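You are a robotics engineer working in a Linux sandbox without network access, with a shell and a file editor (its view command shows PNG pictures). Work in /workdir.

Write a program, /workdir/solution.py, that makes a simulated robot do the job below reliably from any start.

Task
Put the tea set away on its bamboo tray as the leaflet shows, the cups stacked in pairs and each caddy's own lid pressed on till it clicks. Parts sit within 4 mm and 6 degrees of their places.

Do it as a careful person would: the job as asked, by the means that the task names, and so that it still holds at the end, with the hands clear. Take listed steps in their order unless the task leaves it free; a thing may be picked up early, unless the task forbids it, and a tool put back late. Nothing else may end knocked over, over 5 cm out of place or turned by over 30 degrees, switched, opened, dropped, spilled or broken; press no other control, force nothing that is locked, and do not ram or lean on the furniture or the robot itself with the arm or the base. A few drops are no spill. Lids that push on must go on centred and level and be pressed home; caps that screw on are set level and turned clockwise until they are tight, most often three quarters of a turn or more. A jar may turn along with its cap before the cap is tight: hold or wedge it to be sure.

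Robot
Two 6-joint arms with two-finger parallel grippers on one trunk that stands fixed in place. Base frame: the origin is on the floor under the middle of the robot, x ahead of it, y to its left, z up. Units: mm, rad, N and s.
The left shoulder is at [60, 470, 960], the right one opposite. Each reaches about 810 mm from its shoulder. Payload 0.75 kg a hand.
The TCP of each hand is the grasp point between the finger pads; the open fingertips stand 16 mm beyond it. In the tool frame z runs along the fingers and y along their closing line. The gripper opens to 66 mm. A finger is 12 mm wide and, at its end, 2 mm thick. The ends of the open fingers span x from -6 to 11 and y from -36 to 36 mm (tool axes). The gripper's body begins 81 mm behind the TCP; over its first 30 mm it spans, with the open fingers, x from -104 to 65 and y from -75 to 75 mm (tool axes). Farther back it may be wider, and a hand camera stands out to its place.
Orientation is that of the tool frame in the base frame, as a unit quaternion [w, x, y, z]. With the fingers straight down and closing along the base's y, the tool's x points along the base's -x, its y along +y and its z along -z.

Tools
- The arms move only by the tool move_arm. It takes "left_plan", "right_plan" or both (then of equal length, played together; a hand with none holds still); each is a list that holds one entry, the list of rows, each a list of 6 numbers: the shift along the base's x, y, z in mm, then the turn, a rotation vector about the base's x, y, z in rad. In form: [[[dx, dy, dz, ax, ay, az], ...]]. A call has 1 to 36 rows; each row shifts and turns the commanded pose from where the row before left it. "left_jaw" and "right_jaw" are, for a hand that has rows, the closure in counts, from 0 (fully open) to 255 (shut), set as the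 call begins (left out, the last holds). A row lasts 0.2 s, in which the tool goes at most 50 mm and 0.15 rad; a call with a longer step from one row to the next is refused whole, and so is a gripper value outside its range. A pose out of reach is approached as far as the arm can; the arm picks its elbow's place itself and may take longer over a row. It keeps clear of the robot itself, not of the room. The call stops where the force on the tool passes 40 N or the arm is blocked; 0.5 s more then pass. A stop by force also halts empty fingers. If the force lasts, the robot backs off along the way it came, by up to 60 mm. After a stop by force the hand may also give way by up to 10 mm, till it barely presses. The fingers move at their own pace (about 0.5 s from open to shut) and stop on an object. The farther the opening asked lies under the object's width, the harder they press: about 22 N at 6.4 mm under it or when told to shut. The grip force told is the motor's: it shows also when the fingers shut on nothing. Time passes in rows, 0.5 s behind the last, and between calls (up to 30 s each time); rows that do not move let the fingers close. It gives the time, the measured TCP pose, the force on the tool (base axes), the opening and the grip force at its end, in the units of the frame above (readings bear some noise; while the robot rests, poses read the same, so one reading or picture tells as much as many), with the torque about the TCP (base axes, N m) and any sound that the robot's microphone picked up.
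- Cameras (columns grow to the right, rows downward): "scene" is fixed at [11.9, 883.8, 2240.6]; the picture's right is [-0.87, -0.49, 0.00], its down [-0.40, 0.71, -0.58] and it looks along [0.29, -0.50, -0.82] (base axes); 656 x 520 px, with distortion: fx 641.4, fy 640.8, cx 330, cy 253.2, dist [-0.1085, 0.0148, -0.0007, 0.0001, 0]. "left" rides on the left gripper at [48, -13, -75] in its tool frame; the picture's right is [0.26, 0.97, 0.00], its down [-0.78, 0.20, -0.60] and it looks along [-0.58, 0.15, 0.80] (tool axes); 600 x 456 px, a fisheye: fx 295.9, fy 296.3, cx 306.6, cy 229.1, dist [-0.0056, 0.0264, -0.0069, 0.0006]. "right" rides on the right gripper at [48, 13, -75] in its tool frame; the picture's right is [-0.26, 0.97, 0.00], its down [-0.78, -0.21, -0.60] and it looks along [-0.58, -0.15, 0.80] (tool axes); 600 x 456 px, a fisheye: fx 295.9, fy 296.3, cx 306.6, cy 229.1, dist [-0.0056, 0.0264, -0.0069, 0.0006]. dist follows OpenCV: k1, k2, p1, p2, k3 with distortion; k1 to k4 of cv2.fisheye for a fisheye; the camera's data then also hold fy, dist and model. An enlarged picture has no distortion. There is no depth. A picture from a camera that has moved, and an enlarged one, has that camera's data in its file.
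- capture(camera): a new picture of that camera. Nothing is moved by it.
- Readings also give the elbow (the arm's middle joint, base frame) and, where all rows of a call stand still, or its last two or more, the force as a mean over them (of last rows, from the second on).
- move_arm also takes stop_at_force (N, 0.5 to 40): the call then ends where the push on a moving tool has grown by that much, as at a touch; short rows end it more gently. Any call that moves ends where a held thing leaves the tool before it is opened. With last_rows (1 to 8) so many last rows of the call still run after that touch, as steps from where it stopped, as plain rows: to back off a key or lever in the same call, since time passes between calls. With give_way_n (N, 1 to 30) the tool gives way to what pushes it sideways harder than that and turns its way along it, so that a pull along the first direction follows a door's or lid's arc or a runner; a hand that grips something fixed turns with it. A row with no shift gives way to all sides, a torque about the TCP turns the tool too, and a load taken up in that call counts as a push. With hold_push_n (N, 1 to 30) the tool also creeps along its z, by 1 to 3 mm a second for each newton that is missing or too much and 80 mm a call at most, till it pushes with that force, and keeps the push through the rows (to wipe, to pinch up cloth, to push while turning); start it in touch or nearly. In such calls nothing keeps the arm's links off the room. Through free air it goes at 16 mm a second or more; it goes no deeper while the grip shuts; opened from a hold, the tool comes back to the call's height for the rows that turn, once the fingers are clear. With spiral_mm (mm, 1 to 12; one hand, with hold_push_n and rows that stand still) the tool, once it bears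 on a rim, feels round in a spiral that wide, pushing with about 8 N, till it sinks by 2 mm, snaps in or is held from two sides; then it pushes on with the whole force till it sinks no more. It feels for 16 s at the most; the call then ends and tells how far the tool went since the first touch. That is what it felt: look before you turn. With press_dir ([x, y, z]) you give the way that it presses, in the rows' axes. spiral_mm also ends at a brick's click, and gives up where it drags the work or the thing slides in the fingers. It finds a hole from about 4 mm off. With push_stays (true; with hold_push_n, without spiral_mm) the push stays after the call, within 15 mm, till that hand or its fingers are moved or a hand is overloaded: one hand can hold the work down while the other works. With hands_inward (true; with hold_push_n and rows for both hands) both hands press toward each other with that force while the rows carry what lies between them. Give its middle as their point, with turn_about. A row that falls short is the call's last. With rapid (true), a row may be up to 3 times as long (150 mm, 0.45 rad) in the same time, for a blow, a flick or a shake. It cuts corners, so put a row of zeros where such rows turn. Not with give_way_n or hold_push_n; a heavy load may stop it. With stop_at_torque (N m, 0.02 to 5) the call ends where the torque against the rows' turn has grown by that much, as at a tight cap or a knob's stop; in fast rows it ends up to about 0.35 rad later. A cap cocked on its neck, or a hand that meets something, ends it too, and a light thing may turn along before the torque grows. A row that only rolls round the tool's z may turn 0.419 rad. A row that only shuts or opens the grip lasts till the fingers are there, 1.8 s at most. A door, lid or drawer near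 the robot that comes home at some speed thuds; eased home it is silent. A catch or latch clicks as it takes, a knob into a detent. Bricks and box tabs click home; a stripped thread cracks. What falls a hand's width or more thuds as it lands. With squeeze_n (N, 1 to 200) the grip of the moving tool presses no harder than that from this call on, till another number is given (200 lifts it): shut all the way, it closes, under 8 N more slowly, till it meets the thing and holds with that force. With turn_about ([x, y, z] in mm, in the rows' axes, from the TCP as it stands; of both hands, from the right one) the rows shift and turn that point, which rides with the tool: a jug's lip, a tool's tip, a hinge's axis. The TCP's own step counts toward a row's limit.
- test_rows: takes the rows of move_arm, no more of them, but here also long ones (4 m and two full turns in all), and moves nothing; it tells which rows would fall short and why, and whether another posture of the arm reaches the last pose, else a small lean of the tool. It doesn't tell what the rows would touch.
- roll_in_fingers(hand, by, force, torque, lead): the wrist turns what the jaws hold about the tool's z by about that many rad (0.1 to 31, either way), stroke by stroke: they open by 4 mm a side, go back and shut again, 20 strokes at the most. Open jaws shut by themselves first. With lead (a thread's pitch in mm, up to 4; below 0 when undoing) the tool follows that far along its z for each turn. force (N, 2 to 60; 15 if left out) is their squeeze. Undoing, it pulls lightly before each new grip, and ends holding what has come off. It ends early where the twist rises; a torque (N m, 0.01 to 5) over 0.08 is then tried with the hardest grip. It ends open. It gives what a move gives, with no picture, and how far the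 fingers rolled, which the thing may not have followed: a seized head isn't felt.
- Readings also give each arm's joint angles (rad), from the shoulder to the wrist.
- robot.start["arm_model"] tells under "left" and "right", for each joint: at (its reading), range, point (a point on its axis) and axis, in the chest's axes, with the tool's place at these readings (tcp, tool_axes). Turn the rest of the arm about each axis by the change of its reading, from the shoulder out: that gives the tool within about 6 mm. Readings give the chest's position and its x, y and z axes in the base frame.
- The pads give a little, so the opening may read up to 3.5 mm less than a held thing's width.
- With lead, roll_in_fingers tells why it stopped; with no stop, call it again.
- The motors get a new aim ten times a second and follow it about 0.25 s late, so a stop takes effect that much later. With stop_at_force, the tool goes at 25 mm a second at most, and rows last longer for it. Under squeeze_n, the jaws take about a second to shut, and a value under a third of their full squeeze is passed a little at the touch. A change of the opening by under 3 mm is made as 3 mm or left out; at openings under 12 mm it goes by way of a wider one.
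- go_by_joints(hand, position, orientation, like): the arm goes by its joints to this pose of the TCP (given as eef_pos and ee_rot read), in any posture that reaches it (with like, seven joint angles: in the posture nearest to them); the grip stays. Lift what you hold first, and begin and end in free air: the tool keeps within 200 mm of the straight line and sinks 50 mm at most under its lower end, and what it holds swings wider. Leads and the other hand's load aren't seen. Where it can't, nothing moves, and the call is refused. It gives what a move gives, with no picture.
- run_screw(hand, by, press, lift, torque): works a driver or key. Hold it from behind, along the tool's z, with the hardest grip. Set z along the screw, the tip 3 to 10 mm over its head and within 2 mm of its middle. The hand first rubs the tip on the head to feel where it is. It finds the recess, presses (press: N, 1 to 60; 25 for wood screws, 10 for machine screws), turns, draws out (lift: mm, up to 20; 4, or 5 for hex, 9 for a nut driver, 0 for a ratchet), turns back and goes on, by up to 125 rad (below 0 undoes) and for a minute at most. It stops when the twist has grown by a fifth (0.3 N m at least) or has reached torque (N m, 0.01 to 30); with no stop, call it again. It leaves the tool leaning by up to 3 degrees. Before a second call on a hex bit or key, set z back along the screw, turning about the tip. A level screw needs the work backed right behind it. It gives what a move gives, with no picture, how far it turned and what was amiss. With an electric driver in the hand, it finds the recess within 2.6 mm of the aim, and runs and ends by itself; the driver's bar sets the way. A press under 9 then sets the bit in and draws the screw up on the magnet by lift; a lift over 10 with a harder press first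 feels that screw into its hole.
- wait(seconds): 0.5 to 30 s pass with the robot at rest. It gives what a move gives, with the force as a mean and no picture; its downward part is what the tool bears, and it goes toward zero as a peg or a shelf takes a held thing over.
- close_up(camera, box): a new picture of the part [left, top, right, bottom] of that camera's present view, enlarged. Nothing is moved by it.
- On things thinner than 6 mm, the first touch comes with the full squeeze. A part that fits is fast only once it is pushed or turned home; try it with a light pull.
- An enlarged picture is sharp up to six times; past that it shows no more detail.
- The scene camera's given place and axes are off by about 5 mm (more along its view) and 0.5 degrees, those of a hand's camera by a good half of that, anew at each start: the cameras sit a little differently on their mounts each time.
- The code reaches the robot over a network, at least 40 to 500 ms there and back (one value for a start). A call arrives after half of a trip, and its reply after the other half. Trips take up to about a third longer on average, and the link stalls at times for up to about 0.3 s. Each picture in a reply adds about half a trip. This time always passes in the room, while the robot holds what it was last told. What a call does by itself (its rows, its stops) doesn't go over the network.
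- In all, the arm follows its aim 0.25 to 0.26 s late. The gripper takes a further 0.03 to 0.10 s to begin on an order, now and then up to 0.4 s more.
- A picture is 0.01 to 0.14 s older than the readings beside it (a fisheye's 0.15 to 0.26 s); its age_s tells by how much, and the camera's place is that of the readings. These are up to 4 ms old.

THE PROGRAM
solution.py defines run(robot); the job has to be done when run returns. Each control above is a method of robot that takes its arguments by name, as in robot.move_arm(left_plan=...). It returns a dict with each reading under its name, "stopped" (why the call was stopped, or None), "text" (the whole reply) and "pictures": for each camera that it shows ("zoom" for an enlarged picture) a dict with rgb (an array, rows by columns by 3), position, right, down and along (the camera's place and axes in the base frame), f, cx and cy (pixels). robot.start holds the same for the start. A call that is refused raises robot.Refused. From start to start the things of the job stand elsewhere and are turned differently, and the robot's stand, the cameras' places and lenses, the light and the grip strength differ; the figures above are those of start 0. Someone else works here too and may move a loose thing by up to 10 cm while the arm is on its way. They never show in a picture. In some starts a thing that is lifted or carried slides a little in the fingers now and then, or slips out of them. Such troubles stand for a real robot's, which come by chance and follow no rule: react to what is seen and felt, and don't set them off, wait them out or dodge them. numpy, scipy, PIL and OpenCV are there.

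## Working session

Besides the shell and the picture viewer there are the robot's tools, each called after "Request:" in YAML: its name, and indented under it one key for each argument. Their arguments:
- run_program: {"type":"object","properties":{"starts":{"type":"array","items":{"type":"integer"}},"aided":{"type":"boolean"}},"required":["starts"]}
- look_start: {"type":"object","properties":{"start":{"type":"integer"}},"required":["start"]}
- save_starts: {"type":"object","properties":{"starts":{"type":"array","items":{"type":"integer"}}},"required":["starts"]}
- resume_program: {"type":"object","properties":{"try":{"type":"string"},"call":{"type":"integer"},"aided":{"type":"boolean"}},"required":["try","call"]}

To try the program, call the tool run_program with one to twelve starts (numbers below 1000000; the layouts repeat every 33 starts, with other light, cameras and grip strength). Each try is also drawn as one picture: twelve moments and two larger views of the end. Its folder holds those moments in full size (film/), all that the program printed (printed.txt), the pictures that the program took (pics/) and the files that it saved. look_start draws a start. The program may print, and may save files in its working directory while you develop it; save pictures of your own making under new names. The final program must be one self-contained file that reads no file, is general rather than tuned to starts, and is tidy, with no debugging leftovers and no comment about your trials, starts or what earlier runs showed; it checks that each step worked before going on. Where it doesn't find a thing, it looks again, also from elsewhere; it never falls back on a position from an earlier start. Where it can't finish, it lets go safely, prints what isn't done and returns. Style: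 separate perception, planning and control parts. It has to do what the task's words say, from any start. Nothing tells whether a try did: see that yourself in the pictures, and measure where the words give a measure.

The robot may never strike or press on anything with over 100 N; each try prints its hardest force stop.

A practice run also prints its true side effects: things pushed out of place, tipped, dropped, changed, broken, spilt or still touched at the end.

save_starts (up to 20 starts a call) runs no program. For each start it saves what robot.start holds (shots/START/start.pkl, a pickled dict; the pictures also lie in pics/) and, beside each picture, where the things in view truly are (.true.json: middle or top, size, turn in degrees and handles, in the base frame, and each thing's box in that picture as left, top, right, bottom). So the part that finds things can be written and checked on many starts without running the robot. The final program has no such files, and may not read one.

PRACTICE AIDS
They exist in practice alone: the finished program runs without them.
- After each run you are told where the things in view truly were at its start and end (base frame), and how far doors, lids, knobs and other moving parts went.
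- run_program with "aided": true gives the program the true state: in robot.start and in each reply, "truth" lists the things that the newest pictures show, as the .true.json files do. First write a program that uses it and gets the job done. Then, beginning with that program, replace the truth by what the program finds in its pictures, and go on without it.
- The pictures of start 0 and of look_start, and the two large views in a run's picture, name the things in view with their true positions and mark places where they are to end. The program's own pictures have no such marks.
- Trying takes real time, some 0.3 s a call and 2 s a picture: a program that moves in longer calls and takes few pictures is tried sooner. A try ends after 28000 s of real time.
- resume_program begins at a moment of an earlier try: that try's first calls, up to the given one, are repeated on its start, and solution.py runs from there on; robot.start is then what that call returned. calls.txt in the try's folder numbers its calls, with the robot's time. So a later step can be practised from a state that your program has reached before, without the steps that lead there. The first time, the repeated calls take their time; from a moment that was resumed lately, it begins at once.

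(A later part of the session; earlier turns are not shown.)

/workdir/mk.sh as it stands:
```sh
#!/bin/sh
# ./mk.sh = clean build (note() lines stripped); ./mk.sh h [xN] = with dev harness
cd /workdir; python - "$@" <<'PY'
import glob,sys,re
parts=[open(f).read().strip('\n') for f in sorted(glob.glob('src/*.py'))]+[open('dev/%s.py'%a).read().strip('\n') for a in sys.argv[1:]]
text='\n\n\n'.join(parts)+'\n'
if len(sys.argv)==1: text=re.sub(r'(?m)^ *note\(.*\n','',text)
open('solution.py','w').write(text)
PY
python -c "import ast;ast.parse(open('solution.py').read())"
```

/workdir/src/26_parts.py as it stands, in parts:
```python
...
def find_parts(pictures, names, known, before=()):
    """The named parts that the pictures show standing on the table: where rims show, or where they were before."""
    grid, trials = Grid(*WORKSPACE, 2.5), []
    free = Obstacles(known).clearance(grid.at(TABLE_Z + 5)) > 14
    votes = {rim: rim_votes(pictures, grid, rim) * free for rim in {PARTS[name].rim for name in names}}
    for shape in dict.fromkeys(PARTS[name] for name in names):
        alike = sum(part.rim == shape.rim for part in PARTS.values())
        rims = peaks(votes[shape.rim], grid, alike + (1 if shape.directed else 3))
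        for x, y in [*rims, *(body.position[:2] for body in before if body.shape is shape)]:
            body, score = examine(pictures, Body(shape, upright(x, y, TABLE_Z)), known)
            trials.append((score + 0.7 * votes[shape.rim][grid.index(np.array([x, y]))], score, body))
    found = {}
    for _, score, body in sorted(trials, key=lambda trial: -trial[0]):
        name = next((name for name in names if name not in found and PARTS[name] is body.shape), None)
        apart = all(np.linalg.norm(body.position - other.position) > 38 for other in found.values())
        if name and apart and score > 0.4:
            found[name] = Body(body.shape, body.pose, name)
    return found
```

Request:
run_program:
  starts: [7033,7028,8001,8004,8007,8010,8013,8016,8019,8022,8025,8028]

```text
start 7033: the program ran to its end; ended at 851 s after 469 calls; force stops 0; side effects: none; picture: runs/034_start7033/film.png
truly, at the start (base frame, mm): bamboo tea tray middle [531.0, 19.0, 753.0], turned 81.0 degrees; small clay pot middle [657.0, 278.0, 765.0], turned -122.0 degrees; steel infuser middle [475.0, 203.0, 759.0], turned -14.0 degrees; clay pot lid middle [512.0, 284.0, 753.0], turned 117.0 degrees; small pitcher middle [376.0, 243.0, 771.0], turned -7.0 degrees; tasting cup middle [346.0, 93.0, 756.0], turned -178.0 degrees; tasting cup middle [343.0, 11.0, 756.0], turned 2.0 degrees; tasting cup middle [377.0, -71.0, 756.0], turned 101.0 degrees; tasting cup middle [351.0, -271.0, 756.0], turned 16.0 degrees; green caddy middle [308.0, -113.0, 771.0], turned 0.0 degrees; red caddy middle [576.0, -177.0, 771.0], turned 92.0 degrees; green caddy lid middle [562.0, -291.0, 748.0], turned -165.0 degrees; red caddy lid middle [427.0, -254.0, 748.0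], turned 137.0 degrees; battery candle middle [388.0, 415.0, 775.0], turned -90.0 degrees
truly, at the end (base frame, mm): bamboo tea tray middle [531.0, 19.0, 753.0], turned 81.0 degrees; small clay pot middle [484.0, -30.0, 775.0], turned 81.0 degrees; steel infuser middle [484.0, -30.0, 789.0], turned 7.0 degrees; clay pot lid middle [484.0, -30.0, 816.0], turned 132.0 degrees; small pitcher middle [503.0, 90.0, 781.0], turned 81.0 degrees; tasting cup middle [570.0, -15.0, 790.0], turned 144.0 degrees; tasting cup middle [561.0, -78.0, 766.0], turned -25.0 degrees; tasting cup middle [562.0, -78.0, 790.0], turned 128.0 degrees; tasting cup middle [570.0, -15.0, 766.0], turned -29.0 degrees; green caddy middle [580.0, 45.0, 781.0], turned 31.0 degrees; red caddy middle [588.0, 104.0, 781.0], turned 131.0 degrees; green caddy lid middle [580.0, 45.0, 808.0], turned 174.0 degrees; red caddy lid middle [588.0, 104.0, 808.0], turned -160.0 degrees; battery candle middle [388.0, 415.0, 775.0], turned -90.0 degrees; candle cup middle [373.0, 485.0, 757.0], turned -90.0 degrees; drip pan middle [388.0, 570.0, 746.0], turned -90.0 degrees
The tea set is put away.
calls 469 pics 135 cpu 144 MB 279

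start 7028: the program ran to its end; ended at 918 s after 459 calls; force stops 0; side effects: none; picture: runs/034_start7028/film.png
truly, at the start (base frame, mm): bamboo tea tray middle [562.0, 11.0, 753.0], turned 179.0 degrees; small clay pot middle [632.0, 360.0, 765.0], turned -175.0 degrees; steel infuser middle [416.0, 350.0, 759.0], turned 57.0 degrees; clay pot lid middle [356.0, 195.0, 753.0], turned 60.0 degrees; small pitcher middle [548.0, 172.0, 771.0], turned 129.0 degrees; tasting cup middle [385.0, 93.0, 756.0], turned -103.0 degrees; tasting cup middle [317.0, 123.0, 756.0], turned 92.0 degrees; tasting cup middle [466.0, -160.0, 756.0], turned 69.0 degrees; tasting cup middle [364.0, -166.0, 756.0], turned -148.0 degrees; green caddy middle [542.0, -185.0, 771.0], turned 3.0 degrees; red caddy middle [681.0, -125.0, 771.0], turned 13.0 degrees; green caddy lid middle [420.0, -279.0, 748.0], turned -137.0 degrees; red caddy lid middle [691.0, -213.0, 748.0], turned -44.0 degrees; battery candle middle [438.0, 465.0, 775.0], turned -90.0 degrees
truly, at the end (base frame, mm): bamboo tea tray middle [562.0, 11.0, 753.0], turned 179.0 degrees; small clay pot middle [618.0, -28.0, 775.0], turned -177.0 degrees; steel infuser middle [618.0, -28.0, 789.0], turned -22.0 degrees; clay pot lid middle [619.0, -29.0, 816.0], turned 117.0 degrees; small pitcher middle [496.0, -26.0, 781.0], turned 180.0 degrees; tasting cup middle [591.0, 55.0, 766.0], turned -134.0 degrees; tasting cup middle [654.0, 55.0, 766.0], turned 157.0 degrees; tasting cup middle [591.0, 55.0, 790.0], turned 122.0 degrees; tasting cup middle [654.0, 55.0, 790.0], turned -116.0 degrees; green caddy middle [529.0, 57.0, 781.0], turned -16.0 degrees; red caddy middle [469.0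, 58.0, 781.0], turned 6.0 degrees; green caddy lid middle [529.0, 57.0, 808.0], turned -162.0 degrees; red caddy lid middle [469.0, 58.0, 808.0], turned -14.0 degrees; battery candle middle [438.0, 465.0, 775.0], turned -90.0 degrees; gourd finial middle [358.0, 575.0, 759.0], turned -90.0 degrees; candle cup middle [423.0, 535.0, 757.0], turned -90.0 degrees
The tea set is put away.
calls 459 pics 134 cpu 165 MB 278

start 8001: the program ran to its end; ended at 1009 s after 533 calls; force stops 0; side effects: none; picture: runs/034_start8001/film.png
truly, at the start (base frame, mm): bamboo tea tray middle [533.0, -73.0, 753.0], turned -85.0 degrees; small clay pot middle [466.0, 231.0, 765.0], turned 67.0 degrees; steel infuser middle [371.0, -24.0, 759.0], turned -175.0 degrees; clay pot lid middle [364.0, 304.0, 753.0], turned 126.0 degrees; small pitcher middle [583.0, 217.0, 771.0], turned -37.0 degrees; tasting cup middle [330.0, 146.0, 756.0], turned -175.0 degrees; tasting cup middle [476.0, 125.0, 756.0], turned 14.0 degrees; tasting cup middle [373.0, -332.0, 756.0], turned 102.0 degrees; tasting cup middle [317.0, -122.0, 756.0], turned 95.0 degrees; green caddy middle [314.0, -201.0, 771.0], turned -113.0 degrees; red caddy middle [483.0, -286.0, 771.0], turned 43.0 degrees; green caddy lid middle [528.0, -368.0, 748.0], turned -114.0 degrees; red caddy lid middle [625.0, -326.0, 748.0], turned 118.0 degrees; battery candle middle [388.0, 365.0, 775.0], turned -90.0 degrees; candle cup middle [373.0, 435.0, 757.0], turned -90.0 degrees
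truly, at the end (base frame, mm): bamboo tea tray middle [535.0, -73.0, 753.0], turned -85.0 degrees; small clay pot middle [569.0, -14.0, 775.0], turned -87.0 degrees; steel infuser middle [570.0, -14.0, 789.0], turned 136.0 degrees; clay pot lid middle [569.0, -15.0, 816.0], turned 66.0 degrees; small pitcher middle [578.0, -135.0, 781.0], turned -84.0 degrees; tasting cup middle [484.0, 13.0, 790.0], turned 148.0 degrees; tasting cup middle [483.0, 14.0, 766.0], turned 1.0 degrees; tasting cup middle [490.0, -50.0, 790.0], turned 84.0 degrees; tasting cup middle [489.0, -49.0, 766.0], turned 76.0 degrees; green caddy middle [493.0, -110.0, 781.0], turned -102.0 degrees; red caddy middle [499.0, -171.0, 781.0], turned 90.0 degrees; green caddy lid middle [493.0, -110.0, 808.0], turned -84.0 degrees; red caddy lid middle [499.0, -171.0, 808.0], turned 142.0 degrees; gourd finial middle [308.0, 475.0, 759.0], turned -90.0 degrees; battery candle middle [388.0, 365.0, 775.0], turned -90.0 degrees; candle cup middle [373.0, 435.0, 757.0], turned -90.0 degrees
Taking stock again: the pot is not where it was
The tea set is put away.
calls 533 pics 153 cpu 279 MB 330

start 8004: the program ran to its end; ended at 902 s after 445 calls; force stops 0; side effects: none; picture: runs/034_start8004/film.png
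truly, at the start (base frame, mm): bamboo tea tray middle [482.0, -33.0, 753.0], turned -89.0 degrees; small clay pot middle [612.0, 192.0, 765.0], turned -14.0 degrees; steel infuser middle [334.0, 239.0, 759.0], turned 173.0 degrees; clay pot lid middle [604.0, 280.0, 753.0], turned 159.0 degrees; small pitcher middle [386.0, 339.0, 771.0], turned 3.0 degrees; tasting cup middle [529.0, 301.0, 756.0], turned 86.0 degrees; tasting cup middle [313.0, 131.0, 756.0], turned -108.0 degrees; tasting cup middle [306.0, -79.0, 756.0], turned -176.0 degrees; tasting cup middle [350.0, -174.0, 756.0], turned -74.0 degrees; green caddy middle [555.0, -248.0, 771.0], turned 113.0 degrees; red caddy middle [434.0, -225.0, 771.0], turned -40.0 degrees; green caddy lid middle [624.0, -212.0, 748.0], turned -2.0 degrees; red caddy lid middle [336.0, -316.0, 748.0], turned -27.0 degrees; leaflet middle [788.0, -90.0, 873.0], turned -98.0 degrees; battery candle middle [388.0, 415.0, 775.0], turned -90.0 degrees
truly, at the end (base frame, mm): bamboo tea tray middle [482.0, -33.0, 753.0], turned -89.0 degrees; small clay pot middle [518.0, 24.0, 775.0], turned -89.0 degrees; steel infuser middle [519.0, 23.0, 789.0], turned -137.0 degrees; clay pot lid middle [519.0, 22.0, 816.0], turned 130.0 degrees; small pitcher middle [522.0, -97.0, 781.0], turned -89.0 degrees; tasting cup middle [436.0, 57.0, 790.0], turned 58.0 degrees; tasting cup middle [436.0, 57.0, 766.0], turned -99.0 degrees; tasting cup middle [438.0, -6.0, 766.0], turned -176.0 degrees; tasting cup middle [438.0, -5.0, 790.0], turned -72.0 degrees; green caddy middle [439.0, -67.0, 781.0], turned 144.0 degrees; red caddy middle [439.0, -127.0, 781.0], turned -8.0 degrees; green caddy lid middle [439.0, -67.0, 808.0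], turned 30.0 degrees; red caddy lid middle [439.0, -127.0, 808.0], turned -13.0 degrees; battery candle middle [388.0, 415.0, 775.0], turned -90.0 degrees; candle cup middle [373.0, 485.0, 757.0], turned -90.0 degrees
The tea set is put away.
calls 445 pics 130 cpu 132 MB 265

start 8007: the program ran to its end; ended at 893 s after 454 calls; force stops 0; side effects: none; picture: runs/034_start8007/film.png
truly, at the start (base frame, mm): bamboo tea tray middle [517.0, 23.0, 753.0], turned -91.0 degrees; small clay pot middle [515.0, 266.0, 765.0], turned 86.0 degrees; steel infuser middle [319.0, 49.0, 759.0], turned 45.0 degrees; clay pot lid middle [407.0, 213.0, 753.0], turned 77.0 degrees; small pitcher middle [395.0, 289.0, 771.0], turned -96.0 degrees; tasting cup middle [292.0, 321.0, 756.0], turned 120.0 degrees; tasting cup middle [288.0, -33.0, 756.0], turned -40.0 degrees; tasting cup middle [407.0, -230.0, 756.0], turned -31.0 degrees; tasting cup middle [376.0, -84.0, 756.0], turned -112.0 degrees; green caddy middle [501.0, -164.0, 771.0], turned 28.0 degrees; red caddy middle [626.0, -290.0, 771.0], turned 61.0 degrees; green caddy lid middle [419.0, -335.0, 748.0], turned 26.0 degrees; red caddy lid middle [315.0, -211.0, 748.0], turned 107.0 degrees; battery candle middle [388.0, 415.0, 775.0], turned -90.0 degrees; candle cup middle [373.0, 485.0, 757.0], turned -90.0 degrees; leaflet middle [734.0, 11.0, 873.0], turned -89.0 degrees
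truly, at the end (base frame, mm): bamboo tea tray middle [516.0, 23.0, 753.0], turned -91.0 degrees; small clay pot middle [554.0, 79.0, 775.0], turned -90.0 degrees; steel infuser middle [553.0, 78.0, 789.0], turned 94.0 degrees; clay pot lid middle [552.0, 78.0, 816.0], turned 119.0 degrees; small pitcher middle [553.0, -43.0, 781.0], turned -89.0 degrees; tasting cup middle [472.0, 114.0, 766.0], turned 112.0 degrees; tasting cup middle [473.0, 50.0, 766.0], turned -48.0 degrees; tasting cup middle [472.0, 114.0, 790.0], turned 9.0 degrees; tasting cup middle [473.0, 49.0, 790.0], turned -95.0 degrees; green caddy middle [472.0, -9.0, 781.0], turned 45.0 degrees; red caddy middle [470.0, -69.0, 781.0], turned 103.0 degrees; green caddy lid middle [472.0, -9.0, 808.0], turned 1.0 degrees; red caddy lid middle [470.0, -69.0, 808.0], turned 68.0 degrees; battery candle middle [388.0, 415.0, 775.0], turned -90.0 degrees; gourd finial middle [308.0, 525.0, 759.0], turned -90.0 degrees; candle cup middle [373.0, 485.0, 757.0], turned -90.0 degrees
The tea set is put away.
calls 454 pics 131 cpu 150 MB 273

start 8010: the program ran to its end; ended at 1052 s after 559 calls; force stops 0; side effects: none; picture: runs/034_start8010/film.png
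truly, at the start (base frame, mm): bamboo tea tray middle [541.0, -14.0, 753.0], turned -116.0 degrees; small clay pot middle [486.0, 282.0, 765.0], turned -170.0 degrees; steel infuser middle [497.0, 195.0, 759.0], turned 5.0 degrees; clay pot lid middle [596.0, 210.0, 753.0], turned 130.0 degrees; small pitcher middle [330.0, 165.0, 771.0], turned 153.0 degrees; tasting cup middle [353.0, 81.0, 756.0], turned 4.0 degrees; tasting cup middle [328.0, 10.0, 756.0], turned -87.0 degrees; tasting cup middle [635.0, -237.0, 756.0], turned -30.0 degrees; tasting cup middle [423.0, -231.0, 756.0], turned -66.0 degrees; green caddy middle [657.0, -322.0, 771.0], turned -177.0 degrees; red caddy middle [513.0, -221.0, 771.0], turned 127.0 degrees; green caddy lid middle [542.0, -341.0, 748.0], turned -126.0 degrees; red caddy lid middle [320.0, -106.0, 748.0], turned 78.0 degrees; battery candle middle [438.0, 365.0, 775.0], turned -90.0 degrees; candle cup middle [423.0, 435.0, 757.0], turned -90.0 degrees; gourd finial middle [358.0, 475.0, 759.0], turned -90.0 degrees
truly, at the end (base frame, mm): bamboo tea tray middle [541.0, -15.0, 753.0], turned -116.0 degrees; small clay pot middle [600.0, 20.0, 775.0], turned -116.0 degrees; steel infuser middle [601.0, 18.0, 789.0], turned 45.0 degrees; clay pot lid middle [601.0, 19.0, 816.0], turned 151.0 degrees; small pitcher middle [546.0, -89.0, 781.0], turned -113.0 degrees; tasting cup middle [542.0, 86.0, 766.0], turned 20.0 degrees; tasting cup middle [513.0, 29.0, 766.0], turned -59.0 degrees; tasting cup middle [543.0, 86.0, 790.0], turned -19.0 degrees; tasting cup middle [513.0, 28.0, 790.0], turned 1.0 degrees; green caddy middle [486.0, -26.0, 781.0], turned -137.0 degrees; red caddy middle [461.0, -81.0, 781.0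], turned 143.0 degrees; green caddy lid middle [486.0, -26.0, 808.0], turned -97.0 degrees; red caddy lid middle [461.0, -81.0, 808.0], turned 71.0 degrees; gourd finial middle [358.0, 475.0, 759.0], turned -90.0 degrees; battery candle middle [438.0, 365.0, 775.0], turned -90.0 degrees; candle cup middle [423.0, 435.0, 757.0], turned -90.0 degrees
Taking stock again: stopped in row 4 (right hand): the held thing left the tool; the commanded pose is now the measured one
The tea set is put away.
calls 559 pics 167 cpu 202 MB 335

start 8013: the program ran to its end; ended at 1118 s after 466 calls; force stops 0; side effects: none; picture: runs/034_start8013/film.png
truly, at the start (base frame, mm): bamboo tea tray middle [516.0, 6.0, 753.0], turned -84.0 degrees; small clay pot middle [601.0, 197.0, 765.0], turned 180.0 degrees; steel infuser middle [545.0, 330.0, 759.0], turned 51.0 degrees; clay pot lid middle [320.0, 335.0, 753.0], turned -111.0 degrees; small pitcher middle [315.0, 144.0, 771.0], turned 179.0 degrees; tasting cup middle [356.0, 230.0, 756.0], turned -54.0 degrees; tasting cup middle [350.0, 66.0, 756.0], turned -85.0 degrees; tasting cup middle [348.0, -62.0, 756.0], turned -72.0 degrees; tasting cup middle [340.0, -295.0, 756.0], turned -142.0 degrees; green caddy middle [288.0, -146.0, 771.0], turned -165.0 degrees; red caddy middle [429.0, -180.0, 771.0], turned 115.0 degrees; green caddy lid middle [532.0, -247.0, 748.0], turned 82.0 degrees; red caddy lid middle [642.0, -305.0, 748.0], turned 81.0 degrees; battery candle middle [388.0, 415.0, 775.0], turned -90.0 degrees; candle cup middle [373.0, 485.0, 757.0], turned -90.0 degrees; lantern roof middle [528.0, 490.0, 772.0], turned -80.0 degrees
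truly, at the end (base frame, mm): bamboo tea tray middle [514.0, 8.0, 753.0], turned -84.0 degrees; small clay pot middle [547.0, 68.0, 775.0], turned -84.0 degrees; steel infuser middle [546.0, 67.0, 789.0], turned 45.0 degrees; clay pot lid middle [546.0, 68.0, 816.0], turned 177.0 degrees; small pitcher middle [560.0, -52.0, 781.0], turned -80.0 degrees; tasting cup middle [461.0, 93.0, 766.0], turned -59.0 degrees; tasting cup middle [468.0, 31.0, 766.0], turned -79.0 degrees; tasting cup middle [461.0, 94.0, 790.0], turned -54.0 degrees; tasting cup middle [467.0, 30.0, 790.0], turned 170.0 degrees; green caddy middle [474.0, -31.0, 781.0], turned 154.0 degrees; red caddy middle [481.0, -90.0, 781.0], turned 139.0 degrees; green caddy lid middle [474.0, -31.0, 808.0], turned 107.0 degrees; red caddy lid middle [481.0, -90.0, 808.0], turned 106.0 degrees; battery candle middle [388.0, 415.0, 775.0], turned -90.0 degrees; gourd finial middle [308.0, 525.0, 759.0], turned -90.0 degrees; candle cup middle [373.0, 485.0, 757.0], turned -90.0 degrees
Taking stock again: the inner top cup is not where it was
The tea set is put away.
calls 466 pics 151 cpu 176 MB 335

start 8016: the program ran to its end; ended at 983 s after 538 calls; force stops 0; side effects: none; picture: runs/034_start8016/film.png
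truly, at the start (base frame, mm): bamboo tea tray middle [505.0, -72.0, 753.0], turned -2.0 degrees; small clay pot middle [606.0, 220.0, 765.0], turned 169.0 degrees; steel infuser middle [359.0, 259.0, 759.0], turned 82.0 degrees; clay pot lid middle [386.0, 72.0, 753.0], turned 144.0 degrees; small pitcher middle [448.0, 164.0, 771.0], turned 172.0 degrees; tasting cup middle [319.0, 164.0, 756.0], turned 157.0 degrees; tasting cup middle [305.0, -29.0, 756.0], turned -51.0 degrees; tasting cup middle [326.0, -156.0, 756.0], turned 4.0 degrees; tasting cup middle [380.0, -331.0, 756.0], turned 51.0 degrees; green caddy middle [549.0, -280.0, 771.0], turned -173.0 degrees; red caddy middle [602.0, -357.0, 771.0], turned 32.0 degrees; green caddy lid middle [292.0, -275.0, 748.0], turned -62.0 degrees; red caddy lid middle [467.0, -280.0, 748.0], turned 22.0 degrees; battery candle middle [388.0, 365.0, 775.0], turned -90.0 degrees; candle cup middle [373.0, 435.0, 757.0], turned -90.0 degrees
truly, at the end (base frame, mm): bamboo tea tray middle [505.0, -72.0, 753.0], turned -2.0 degrees; small clay pot middle [449.0, -34.0, 775.0], turned -2.0 degrees; steel infuser middle [451.0, -33.0, 789.0], turned 108.0 degrees; clay pot lid middle [451.0, -33.0, 816.0], turned 131.0 degrees; small pitcher middle [571.0, -37.0, 781.0], turned -1.0 degrees; tasting cup middle [475.0, -114.0, 790.0], turned 101.0 degrees; tasting cup middle [412.0, -115.0, 790.0], turned -65.0 degrees; tasting cup middle [413.0, -114.0, 766.0], turned 8.0 degrees; tasting cup middle [475.0, -115.0, 766.0], turned 64.0 degrees; green caddy middle [537.0, -117.0, 781.0], turned -169.0 degrees; red caddy middle [596.0, -119.0, 781.0], turned 42.0 degrees; green caddy lid middle [537.0, -117.0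, 808.0], turned -5.0 degrees; red caddy lid middle [596.0, -119.0, 808.0], turned 73.0 degrees; battery candle middle [388.0, 365.0, 775.0], turned -90.0 degrees; candle cup middle [373.0, 435.0, 757.0], turned -90.0 degrees; drip pan middle [388.0, 520.0, 746.0], turned -90.0 degrees
Taking stock again: the infuser is not where it was
The tea set is put away.
calls 538 pics 163 cpu 185 MB 336

start 8019: the program ran to its end; ended at 1042 s after 519 calls; force stops 0; side effects: none; picture: runs/034_start8019/film.png
truly, at the start (base frame, mm): bamboo tea tray middle [538.0, -55.0, 753.0], turned -91.0 degrees; small clay pot middle [628.0, 180.0, 765.0], turned 174.0 degrees; steel infuser middle [723.0, 287.0, 759.0], turned -41.0 degrees; clay pot lid middle [454.0, 242.0, 753.0], turned -105.0 degrees; small pitcher middle [389.0, 321.0, 771.0], turned 7.0 degrees; tasting cup middle [397.0, -21.0, 756.0], turned 31.0 degrees; tasting cup middle [343.0, 193.0, 756.0], turned -154.0 degrees; tasting cup middle [399.0, 114.0, 756.0], turned 155.0 degrees; tasting cup middle [328.0, -116.0, 756.0], turned -112.0 degrees; green caddy middle [649.0, -225.0, 771.0], turned 101.0 degrees; red caddy middle [431.0, -238.0, 771.0], turned 178.0 degrees; green caddy lid middle [404.0, -170.0, 748.0], turned 20.0 degrees; red caddy lid middle [565.0, -282.0, 748.0], turned -151.0 degrees
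truly, at the end (base frame, mm): bamboo tea tray middle [537.0, -55.0, 753.0], turned -91.0 degrees; small clay pot middle [576.0, -1.0, 775.0], turned -92.0 degrees; steel infuser middle [576.0, -2.0, 789.0], turned -70.0 degrees; clay pot lid middle [576.0, -3.0, 816.0], turned -62.0 degrees; small pitcher middle [574.0, -121.0, 781.0], turned -90.0 degrees; tasting cup middle [495.0, 35.0, 790.0], turned 43.0 degrees; tasting cup middle [491.0, -26.0, 790.0], turned -111.0 degrees; tasting cup middle [495.0, 35.0, 766.0], turned 154.0 degrees; tasting cup middle [492.0, -26.0, 766.0], turned -94.0 degrees; green caddy middle [492.0, -88.0, 781.0], turned 131.0 degrees; red caddy middle [491.0, -146.0, 781.0], turned -146.0 degrees; green caddy lid middle [492.0, -88.0, 808.0], turned 31.0 degrees; red caddy lid middle [491.0, -146.0, 808.0], turned -139.0 degrees; gourd finial middle [358.0, 525.0, 759.0], turned -90.0 degrees; battery candle middle [438.0, 415.0, 775.0], turned -90.0 degrees; candle cup middle [423.0, 485.0, 757.0], turned -90.0 degrees
Taking stock again: the pot is not where it was
The tea set is put away.
calls 519 pics 158 cpu 275 MB 326

start 8022: the program ran to its end; ended at 869 s after 483 calls; force stops 0; side effects: none; picture: runs/034_start8022/film.png
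truly, at the start (base frame, mm): bamboo tea tray middle [536.0, 11.0, 753.0], turned -93.0 degrees; small clay pot middle [478.0, 221.0, 765.0], turned 68.0 degrees; steel infuser middle [336.0, 191.0, 759.0], turned -116.0 degrees; clay pot lid middle [581.0, 268.0, 753.0], turned 86.0 degrees; small pitcher middle [283.0, 306.0, 771.0], turned 79.0 degrees; tasting cup middle [364.0, 302.0, 756.0], turned -53.0 degrees; tasting cup middle [315.0, 82.0, 756.0], turned 103.0 degrees; tasting cup middle [376.0, -78.0, 756.0], turned -12.0 degrees; tasting cup middle [428.0, -305.0, 756.0], turned -117.0 degrees; green caddy middle [538.0, -311.0, 771.0], turned 5.0 degrees; red caddy middle [644.0, -197.0, 771.0], turned 103.0 degrees; green caddy lid middle [272.0, -236.0, 748.0], turned 75.0 degrees; red caddy lid middle [494.0, -212.0, 748.0], turned -36.0 degrees; battery candle middle [388.0, 415.0, 775.0], turned -90.0 degrees; candle cup middle [373.0, 485.0, 757.0], turned -90.0 degrees; lantern roof middle [528.0, 490.0, 772.0], turned -80.0 degrees
truly, at the end (base frame, mm): bamboo tea tray middle [536.0, 11.0, 753.0], turned -93.0 degrees; small clay pot middle [578.0, 65.0, 775.0], turned -92.0 degrees; steel infuser middle [578.0, 64.0, 789.0], turned -59.0 degrees; clay pot lid middle [579.0, 64.0, 816.0], turned 41.0 degrees; small pitcher middle [569.0, -57.0, 781.0], turned -91.0 degrees; tasting cup middle [494.0, 41.0, 766.0], turned -116.0 degrees; tasting cup middle [497.0, 104.0, 766.0], turned 117.0 degrees; tasting cup middle [495.0, 40.0, 790.0], turned 2.0 degrees; tasting cup middle [498.0, 104.0, 790.0], turned -65.0 degrees; green caddy middle [489.0, -20.0, 781.0], turned 38.0 degrees; red caddy middle [487.0, -81.0, 781.0], turned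 129.0 degrees; green caddy lid middle [489.0, -20.0, 808.0], turned 0.0 degrees; red caddy lid middle [487.0, -81.0, 808.0], turned -27.0 degrees; battery candle middle [388.0, 415.0, 775.0], turned -90.0 degrees; gourd finial middle [308.0, 525.0, 759.0], turned -90.0 degrees; candle cup middle [373.0, 485.0, 757.0], turned -90.0 degrees
The tea set is put away.
calls 483 pics 136 cpu 147 MB 278

start 8025: the program ran to its end; ended at 929 s after 481 calls; force stops 0; side effects: none; picture: runs/034_start8025/film.png
truly, at the start (base frame, mm): bamboo tea tray middle [538.0, 23.0, 753.0], turned -90.0 degrees; small clay pot middle [548.0, 240.0, 765.0], turned -50.0 degrees; steel infuser middle [398.0, 96.0, 759.0], turned -157.0 degrees; clay pot lid middle [566.0, -164.0, 753.0], turned 84.0 degrees; small pitcher middle [425.0, 269.0, 771.0], turned -156.0 degrees; tasting cup middle [404.0, 173.0, 756.0], turned -168.0 degrees; tasting cup middle [367.0, -89.0, 756.0], turned -85.0 degrees; tasting cup middle [394.0, -267.0, 756.0], turned -173.0 degrees; tasting cup middle [316.0, -314.0, 756.0], turned 145.0 degrees; green caddy middle [478.0, -263.0, 771.0], turned 144.0 degrees; red caddy middle [669.0, -198.0, 771.0], turned 114.0 degrees; green caddy lid middle [430.0, -164.0, 748.0], turned -45.0 degrees; red caddy lid middle [420.0, -347.0, 748.0], turned 44.0 degrees
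truly, at the end (base frame, mm): bamboo tea tray middle [539.0, 22.0, 753.0], turned -91.0 degrees; small clay pot middle [579.0, 76.0, 775.0], turned -91.0 degrees; steel infuser middle [580.0, 75.0, 789.0], turned -110.0 degrees; clay pot lid middle [580.0, 75.0, 816.0], turned 119.0 degrees; small pitcher middle [576.0, -44.0, 781.0], turned -90.0 degrees; tasting cup middle [497.0, 113.0, 766.0], turned -164.0 degrees; tasting cup middle [497.0, 50.0, 766.0], turned -68.0 degrees; tasting cup middle [497.0, 50.0, 790.0], turned -108.0 degrees; tasting cup middle [498.0, 113.0, 790.0], turned -175.0 degrees; green caddy middle [494.0, -12.0, 781.0], turned -149.0 degrees; red caddy middle [495.0, -70.0, 781.0], turned 142.0 degrees; green caddy lid middle [494.0, -12.0, 808.0], turned -75.0 degrees; red caddy lid middle [495.0, -70.0, 808.0], turned 37.0 degrees; gourd finial middle [358.0, 475.0, 759.0], turned -90.0 degrees; battery candle middle [438.0, 365.0, 775.0], turned -90.0 degrees; candle cup middle [423.0, 435.0, 757.0], turned -90.0 degrees
The tea set is put away.
calls 481 pics 143 cpu 155 MB 269

start 8028: the program ran to its end; ended at 891 s after 482 calls; force stops 0; side effects: none; picture: runs/034_start8028/film.png
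truly, at the start (base frame, mm): bamboo tea tray middle [543.0, -55.0, 753.0], turned -90.0 degrees; small clay pot middle [397.0, 37.0, 765.0], turned 95.0 degrees; steel infuser middle [547.0, 116.0, 759.0], turned -3.0 degrees; clay pot lid middle [492.0, 305.0, 753.0], turned 102.0 degrees; small pitcher middle [327.0, 259.0, 771.0], turned -79.0 degrees; tasting cup middle [356.0, 180.0, 756.0], turned -30.0 degrees; tasting cup middle [550.0, 217.0, 756.0], turned 4.0 degrees; tasting cup middle [413.0, -73.0, 756.0], turned 123.0 degrees; tasting cup middle [365.0, -206.0, 756.0], turned -18.0 degrees; green caddy middle [602.0, -266.0, 771.0], turned 90.0 degrees; red caddy middle [512.0, -287.0, 771.0], turned -88.0 degrees; green caddy lid middle [434.0, -310.0, 748.0], turned -77.0 degrees; red caddy lid middle [727.0, -334.0, 748.0], turned 108.0 degrees; battery candle middle [438.0, 365.0, 775.0], turned -90.0 degrees
truly, at the end (base frame, mm): bamboo tea tray middle [544.0, -57.0, 753.0], turned -90.0 degrees; small clay pot middle [583.0, -2.0, 775.0], turned -90.0 degrees; steel infuser middle [582.0, -3.0, 789.0], turned 20.0 degrees; clay pot lid middle [582.0, -4.0, 816.0], turned 24.0 degrees; small pitcher middle [581.0, -123.0, 781.0], turned -89.0 degrees; tasting cup middle [501.0, 33.0, 790.0], turned -60.0 degrees; tasting cup middle [501.0, 34.0, 766.0], turned -7.0 degrees; tasting cup middle [500.0, -28.0, 766.0], turned 135.0 degrees; tasting cup middle [501.0, -28.0, 790.0], turned 30.0 degrees; green caddy middle [501.0, -89.0, 781.0], turned 126.0 degrees; red caddy middle [499.0, -149.0, 781.0], turned -44.0 degrees; green caddy lid middle [501.0, -89.0, 808.0], turned -53.0 degrees; red caddy lid middle [499.0, -149.0, 808.0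], turned 96.0 degrees; gourd finial middle [358.0, 475.0, 759.0], turned -90.0 degrees; battery candle middle [438.0, 365.0, 775.0], turned -90.0 degrees; candle cup middle [423.0, 435.0, 757.0], turned -90.0 degrees
The tea set is put away.
calls 482 pics 137 cpu 143 MB 279
```

```bash
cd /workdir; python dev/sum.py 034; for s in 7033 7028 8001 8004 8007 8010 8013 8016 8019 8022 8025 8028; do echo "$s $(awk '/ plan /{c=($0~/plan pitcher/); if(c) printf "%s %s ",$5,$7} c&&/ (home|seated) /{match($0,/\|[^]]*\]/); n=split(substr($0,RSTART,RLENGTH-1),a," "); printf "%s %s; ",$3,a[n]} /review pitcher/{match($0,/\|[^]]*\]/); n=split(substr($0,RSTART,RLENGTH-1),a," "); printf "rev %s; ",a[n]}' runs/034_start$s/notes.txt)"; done
```

```text
034_start7028 
034_start7033 
034_start8001 2:locate pot sup0.02; 2:strange 459; 3:MISHAP the pot is not where it was; 32:slide pitcher [ 3  0  2 -1 -2 -1]; 140:borne6 inner cup 1.8; 141:slide inner cup [ 2  2  0  4 -4  0]
034_start8004 54:locate infuser sup0.38
034_start8007 
034_start8010 158:MISHAP stopped in row 4 (right hand): the held thing left
034_start8013 160:locate inner top cup sup0.00; 160:strange 315; 161:MISHAP the inner top cup is not where it was
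034_start8016 65:locate infuser sup0.00; 66:MISHAP the infuser is not where it was; 152:slide inner cup [-3 -2  0 -5  6  0]; 232:3rd entry red caddy
034_start8019 2:locate pot sup0.00; 3:MISHAP the pot is not where it was
034_start8022 262:seat green lid [ 0.3 -1.   3.1] tilt 3
034_start8025 125:borne6 outer cup 3.0; 259:locate green lid sup0.40
034_start8028 131:3rd entry outer cup; 267:seat green lid [ 0.8 -0.4  3.8] tilt 3
('enter', '') 165 mean 0.90 [0.  0.4 1.  1.  1. ]
('press', '') 47 mean 11.70 [ 6.  6. 10. 18. 18.]
('review', True) 82 mean 0.76 [0.58 0.68 0.75 0.84 0.88]
7033 left 10 home 0.7; seated -0.2; rev -0.5; 
7028 left 25 home -0.5; seated 0.6; rev 0.9; 
8001 left 10 right 20 home -0.8; seated 2.2; rev 0.5; 
8004 left 0 right 10 home -0.6; seated -0.1; rev 0.6; 
8007 left 40 home 0.5; seated 1.3; rev 1.8; 
8010 left 0 right 15 home 1.7; seated 2.1; rev 3.0; rev 3.2; 
8013 left 45 home 0.1; seated 3.6; rev 3.7; rev 3.5; 
8016 left 0 right 30 home -0.2; seated 0.3; rev 1.4; rev 0.2; 
8019 left 0 right 20 home -0.7; seated 0.6; rev 1.8; 
8022 left 0 right 25 home -0.0; seated 1.9; rev 2.7; 
8025 left 0 right 30 home -0.5; seated 0.1; rev -0.0; 
8028 left 0 right 20 home -0.1; seated 2.0; rev 1.5; 
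```

```bash
cd /workdir && ./mk.sh && awk 'length>120{print FILENAME": "FNR}' solution.py; grep -nE "note|pickle|open\(|truth|print\(" solution.py; grep -nE "#|\"\"\"" solution.py | grep -niE "trial|start [0-9]|run [0-9]|earlier|practice|layout|debug|todo|test" ; python -m pyflakes solution.py 2>&1 | head; mkdir -p bak/src_035 && cp src/* solution.py bak/src_035/; wc -l solution.py
```

```text
2097:        """Looks at a place from close by and notes the missing part that lies there, if any."""
2198:        """Whether a new picture shows the part in its seat. Its place is noted either way."""
2486:                print(f"Taking stock again: {trouble}")
2498:                print(f"While withdrawing: {trouble}")
2506:        print(f"Giving up: {reason!r}")
2509:    print(f"Not done: {', '.join(undone)}" if undone else "The tea set is put away.")
70:707:    """Per edge point and trial, how well an edge shows there: -1 to 1. Pixels are points by trials by 2."""
python3.13: No module named pyflakes
2509 solution.py
```

```bash
cd /workdir && grep -n "trial" src/*.py && sed -i 's/Per edge point and trial, how well an edge shows there: -1 to 1. Pixels are points by trials by 2./Per edge point and guess, how well an edge shows there: -1 to 1. Pixels are points by guesses by 2./; s/\btrials\b/guesses/g' src/20_vision.py && sed -i 's/\btrials\b/candidates/g; s/lambda trial: -trial\[0\]/lambda candidate: -candidate[0]/' src/26_parts.py && grep -n "trial" src/*.py; ./mk.sh && awk 'length>120{print FILENAME": "FNR}' solution.py; diff solution.py bak/src_035/solution.py; cp src/* solution.py bak/src_035/; cat src/25_find.py | head -60; sed -n 1,30p src/15_kin.py
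```

```text
src/20_vision.py:173:    """Per edge point and trial, how well an edge shows there: -1 to 1. Pixels are points by trials by 2."""
src/20_vision.py:185:def search(picture, edges, origin, covariance, trials=1200):
src/20_vision.py:198:        steps = best[random.integers(len(best), size=trials)] + (random.normal(size=(trials, 6)) * width) @ modes.T
src/26_parts.py:109:    grid, trials = Grid(*WORKSPACE, 2.5), []
src/26_parts.py:117:            trials.append((score + 0.7 * votes[shape.rim][grid.index(np.array([x, y]))], score, body))
src/26_parts.py:119:    for _, score, body in sorted(trials, key=lambda trial: -trial[0]):
707c707
<     """Per edge point and guess, how well an edge shows there: -1 to 1. Pixels are points by guesses by 2."""
---
>     """Per edge point and trial, how well an edge shows there: -1 to 1. Pixels are points by trials by 2."""
719c719
< def search(picture, edges, origin, covariance, guesses=1200):
---
> def search(picture, edges, origin, covariance, trials=1200):
732c732
<         steps = best[random.integers(len(best), size=guesses)] + (random.normal(size=(guesses, 6)) * width) @ modes.T
---
>         steps = best[random.integers(len(best), size=trials)] + (random.normal(size=(trials, 6)) * width) @ modes.T
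1016c1016
<     grid, candidates = Grid(*WORKSPACE, 2.5), []
---
>     grid, trials = Grid(*WORKSPACE, 2.5), []
1024c1024
<             candidates.append((score + 0.7 * votes[shape.rim][grid.index(np.array([x, y]))], score, body))
---
>             trials.append((score + 0.7 * votes[shape.rim][grid.index(np.array([x, y]))], score, body))
1026c1026
<     for _, score, body in sorted(candidates, key=lambda candidate: -candidate[0]):
---
>     for _, score, body in sorted(trials, key=lambda trial: -trial[0]):
class Grid:
    """Points on a level, a step apart; the first index runs along x and the second along y."""

    def __init__(self, low, high, step):
        self.low, self.step = np.array(low, float), step
        self.xy = np.stack(np.meshgrid(*(np.arange(a, b, step) for a, b in zip(low, high)), indexing="ij"), -1)
        self.shape = self.xy.shape[:2]

    def at(self, z):
        return np.dstack([self.xy, np.full(self.shape, z)])

    def index(self, points):
        cell = np.round((points[..., :2] - self.low) / self.step).astype(int)
        return np.clip(cell[..., 0], 0, self.shape[0] - 1), np.clip(cell[..., 1], 0, self.shape[1] - 1)


WORKSPACE = (180, -560), (940, 720)


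def correlate(image, kernel):
    return cv2.filter2D(np.float32(image), -1, np.float32(kernel), borderType=cv2.BORDER_CONSTANT)


def is_bamboo(colours):
    red, green, blue = np.moveaxis(colours, -1, 0)
    return (red > 1.08 * green) & (green > 1.25 * blue) & (green > 0.68 * red)


def is_cloth(colours):
    red, green, blue = np.moveaxis(colours, -1, 0)
    return (green > 1.17 * red) & (green > 1.15 * blue) & (green < 1.55 * red) & (green < 1.55 * blue) & (green > 30)


def guess_tray(picture):
    """The tray's rough pose, up to half a turn, from where the picture shows bamboo."""
    grid, window = Grid(*WORKSPACE, 6), Grid((-180, -180), (181, 181), 6)
    colours, seen = picture.look_at(grid.at(TABLE_Z + TRAY_TOP), sigma=1.8)
    bamboo = is_bamboo(colours) & seen
    best = (0, None)
    for yaw in np.arange(0, np.pi, 4 * DEG):
        beyond = (np.abs(window.xy @ about_z(yaw)[:2, :2]) - TRAY_HALF).max(-1)
        inside, around = np.clip(0.5 - beyond / 16, 0, 1), beyond < 30
        score = correlate(bamboo, 2 * inside - around) - 0.5 * correlate(seen & ~bamboo, inside)
        if score.max() / inside.sum() > max(best[0], 0.15):
            best = (score.max() / inside.sum(), upright(*grid.xy.reshape(-1, 2)[score.argmax()], TABLE_Z, yaw))
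    return best[1]


def find_tray(picture, world):
    """The fit of the tray, with what is seated on it, where nothing is known of its place."""
    guess, covariance = guess_tray(picture), spread((10, 10, 25), 4 * DEG)
    if guess is None:
        return Fit(None, covariance)
    fits = [fit_pose(picture, world.on_tray(guess @ upright(0, 0, 0, turn)), [], covariance) for turn in (0, np.pi)]
    fits += [fit_pose(picture, world.on_tray(fit.pose), [], covariance) for fit in fits]
    return max(fits, key=lambda fit: fit.support)


READING_NOISE = spread(0.3, 0.0012)

# -------------------------------------------------------------------- arms
# Joints are counted the same way on both arms: waist, shoulder, elbow, forearm roll, wrist pitch, wrist roll.

HANDS = ("left", "right")
SHOULDER = {"left": np.array([60.0, 470.0, 960.0]), "right": np.array([60.0, -470.0, 960.0])}
UPPER_ARM, UPPER_ARM_BEND, FOREARM, WRIST = 305.8, 0.196, 300.0, 199.7
WIDEST = 66.0   # opening of the fingers


def about(axis, angle):
    """Rotations about the axis with this index, by one angle or an array of them."""
    first, second = (axis + 1) % 3, (axis + 2) % 3
    matrix = np.zeros((*np.shape(angle), 3, 3))
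    matrix[..., axis, axis] = 1
    matrix[..., first, first] = matrix[..., second, second] = np.cos(angle)
    matrix[..., second, first], matrix[..., first, second] = np.sin(angle), -np.sin(angle)
    return matrix


def about_y(angle):
    return about(1, angle)


def about_z(angle):
    return about(2, angle)


def hand_axes(heading, lean):
    """Tool axes with a level closing line and the fingers leaning from straight down toward the heading."""
    return about_z(heading) @ about_y(np.pi - lean)
```

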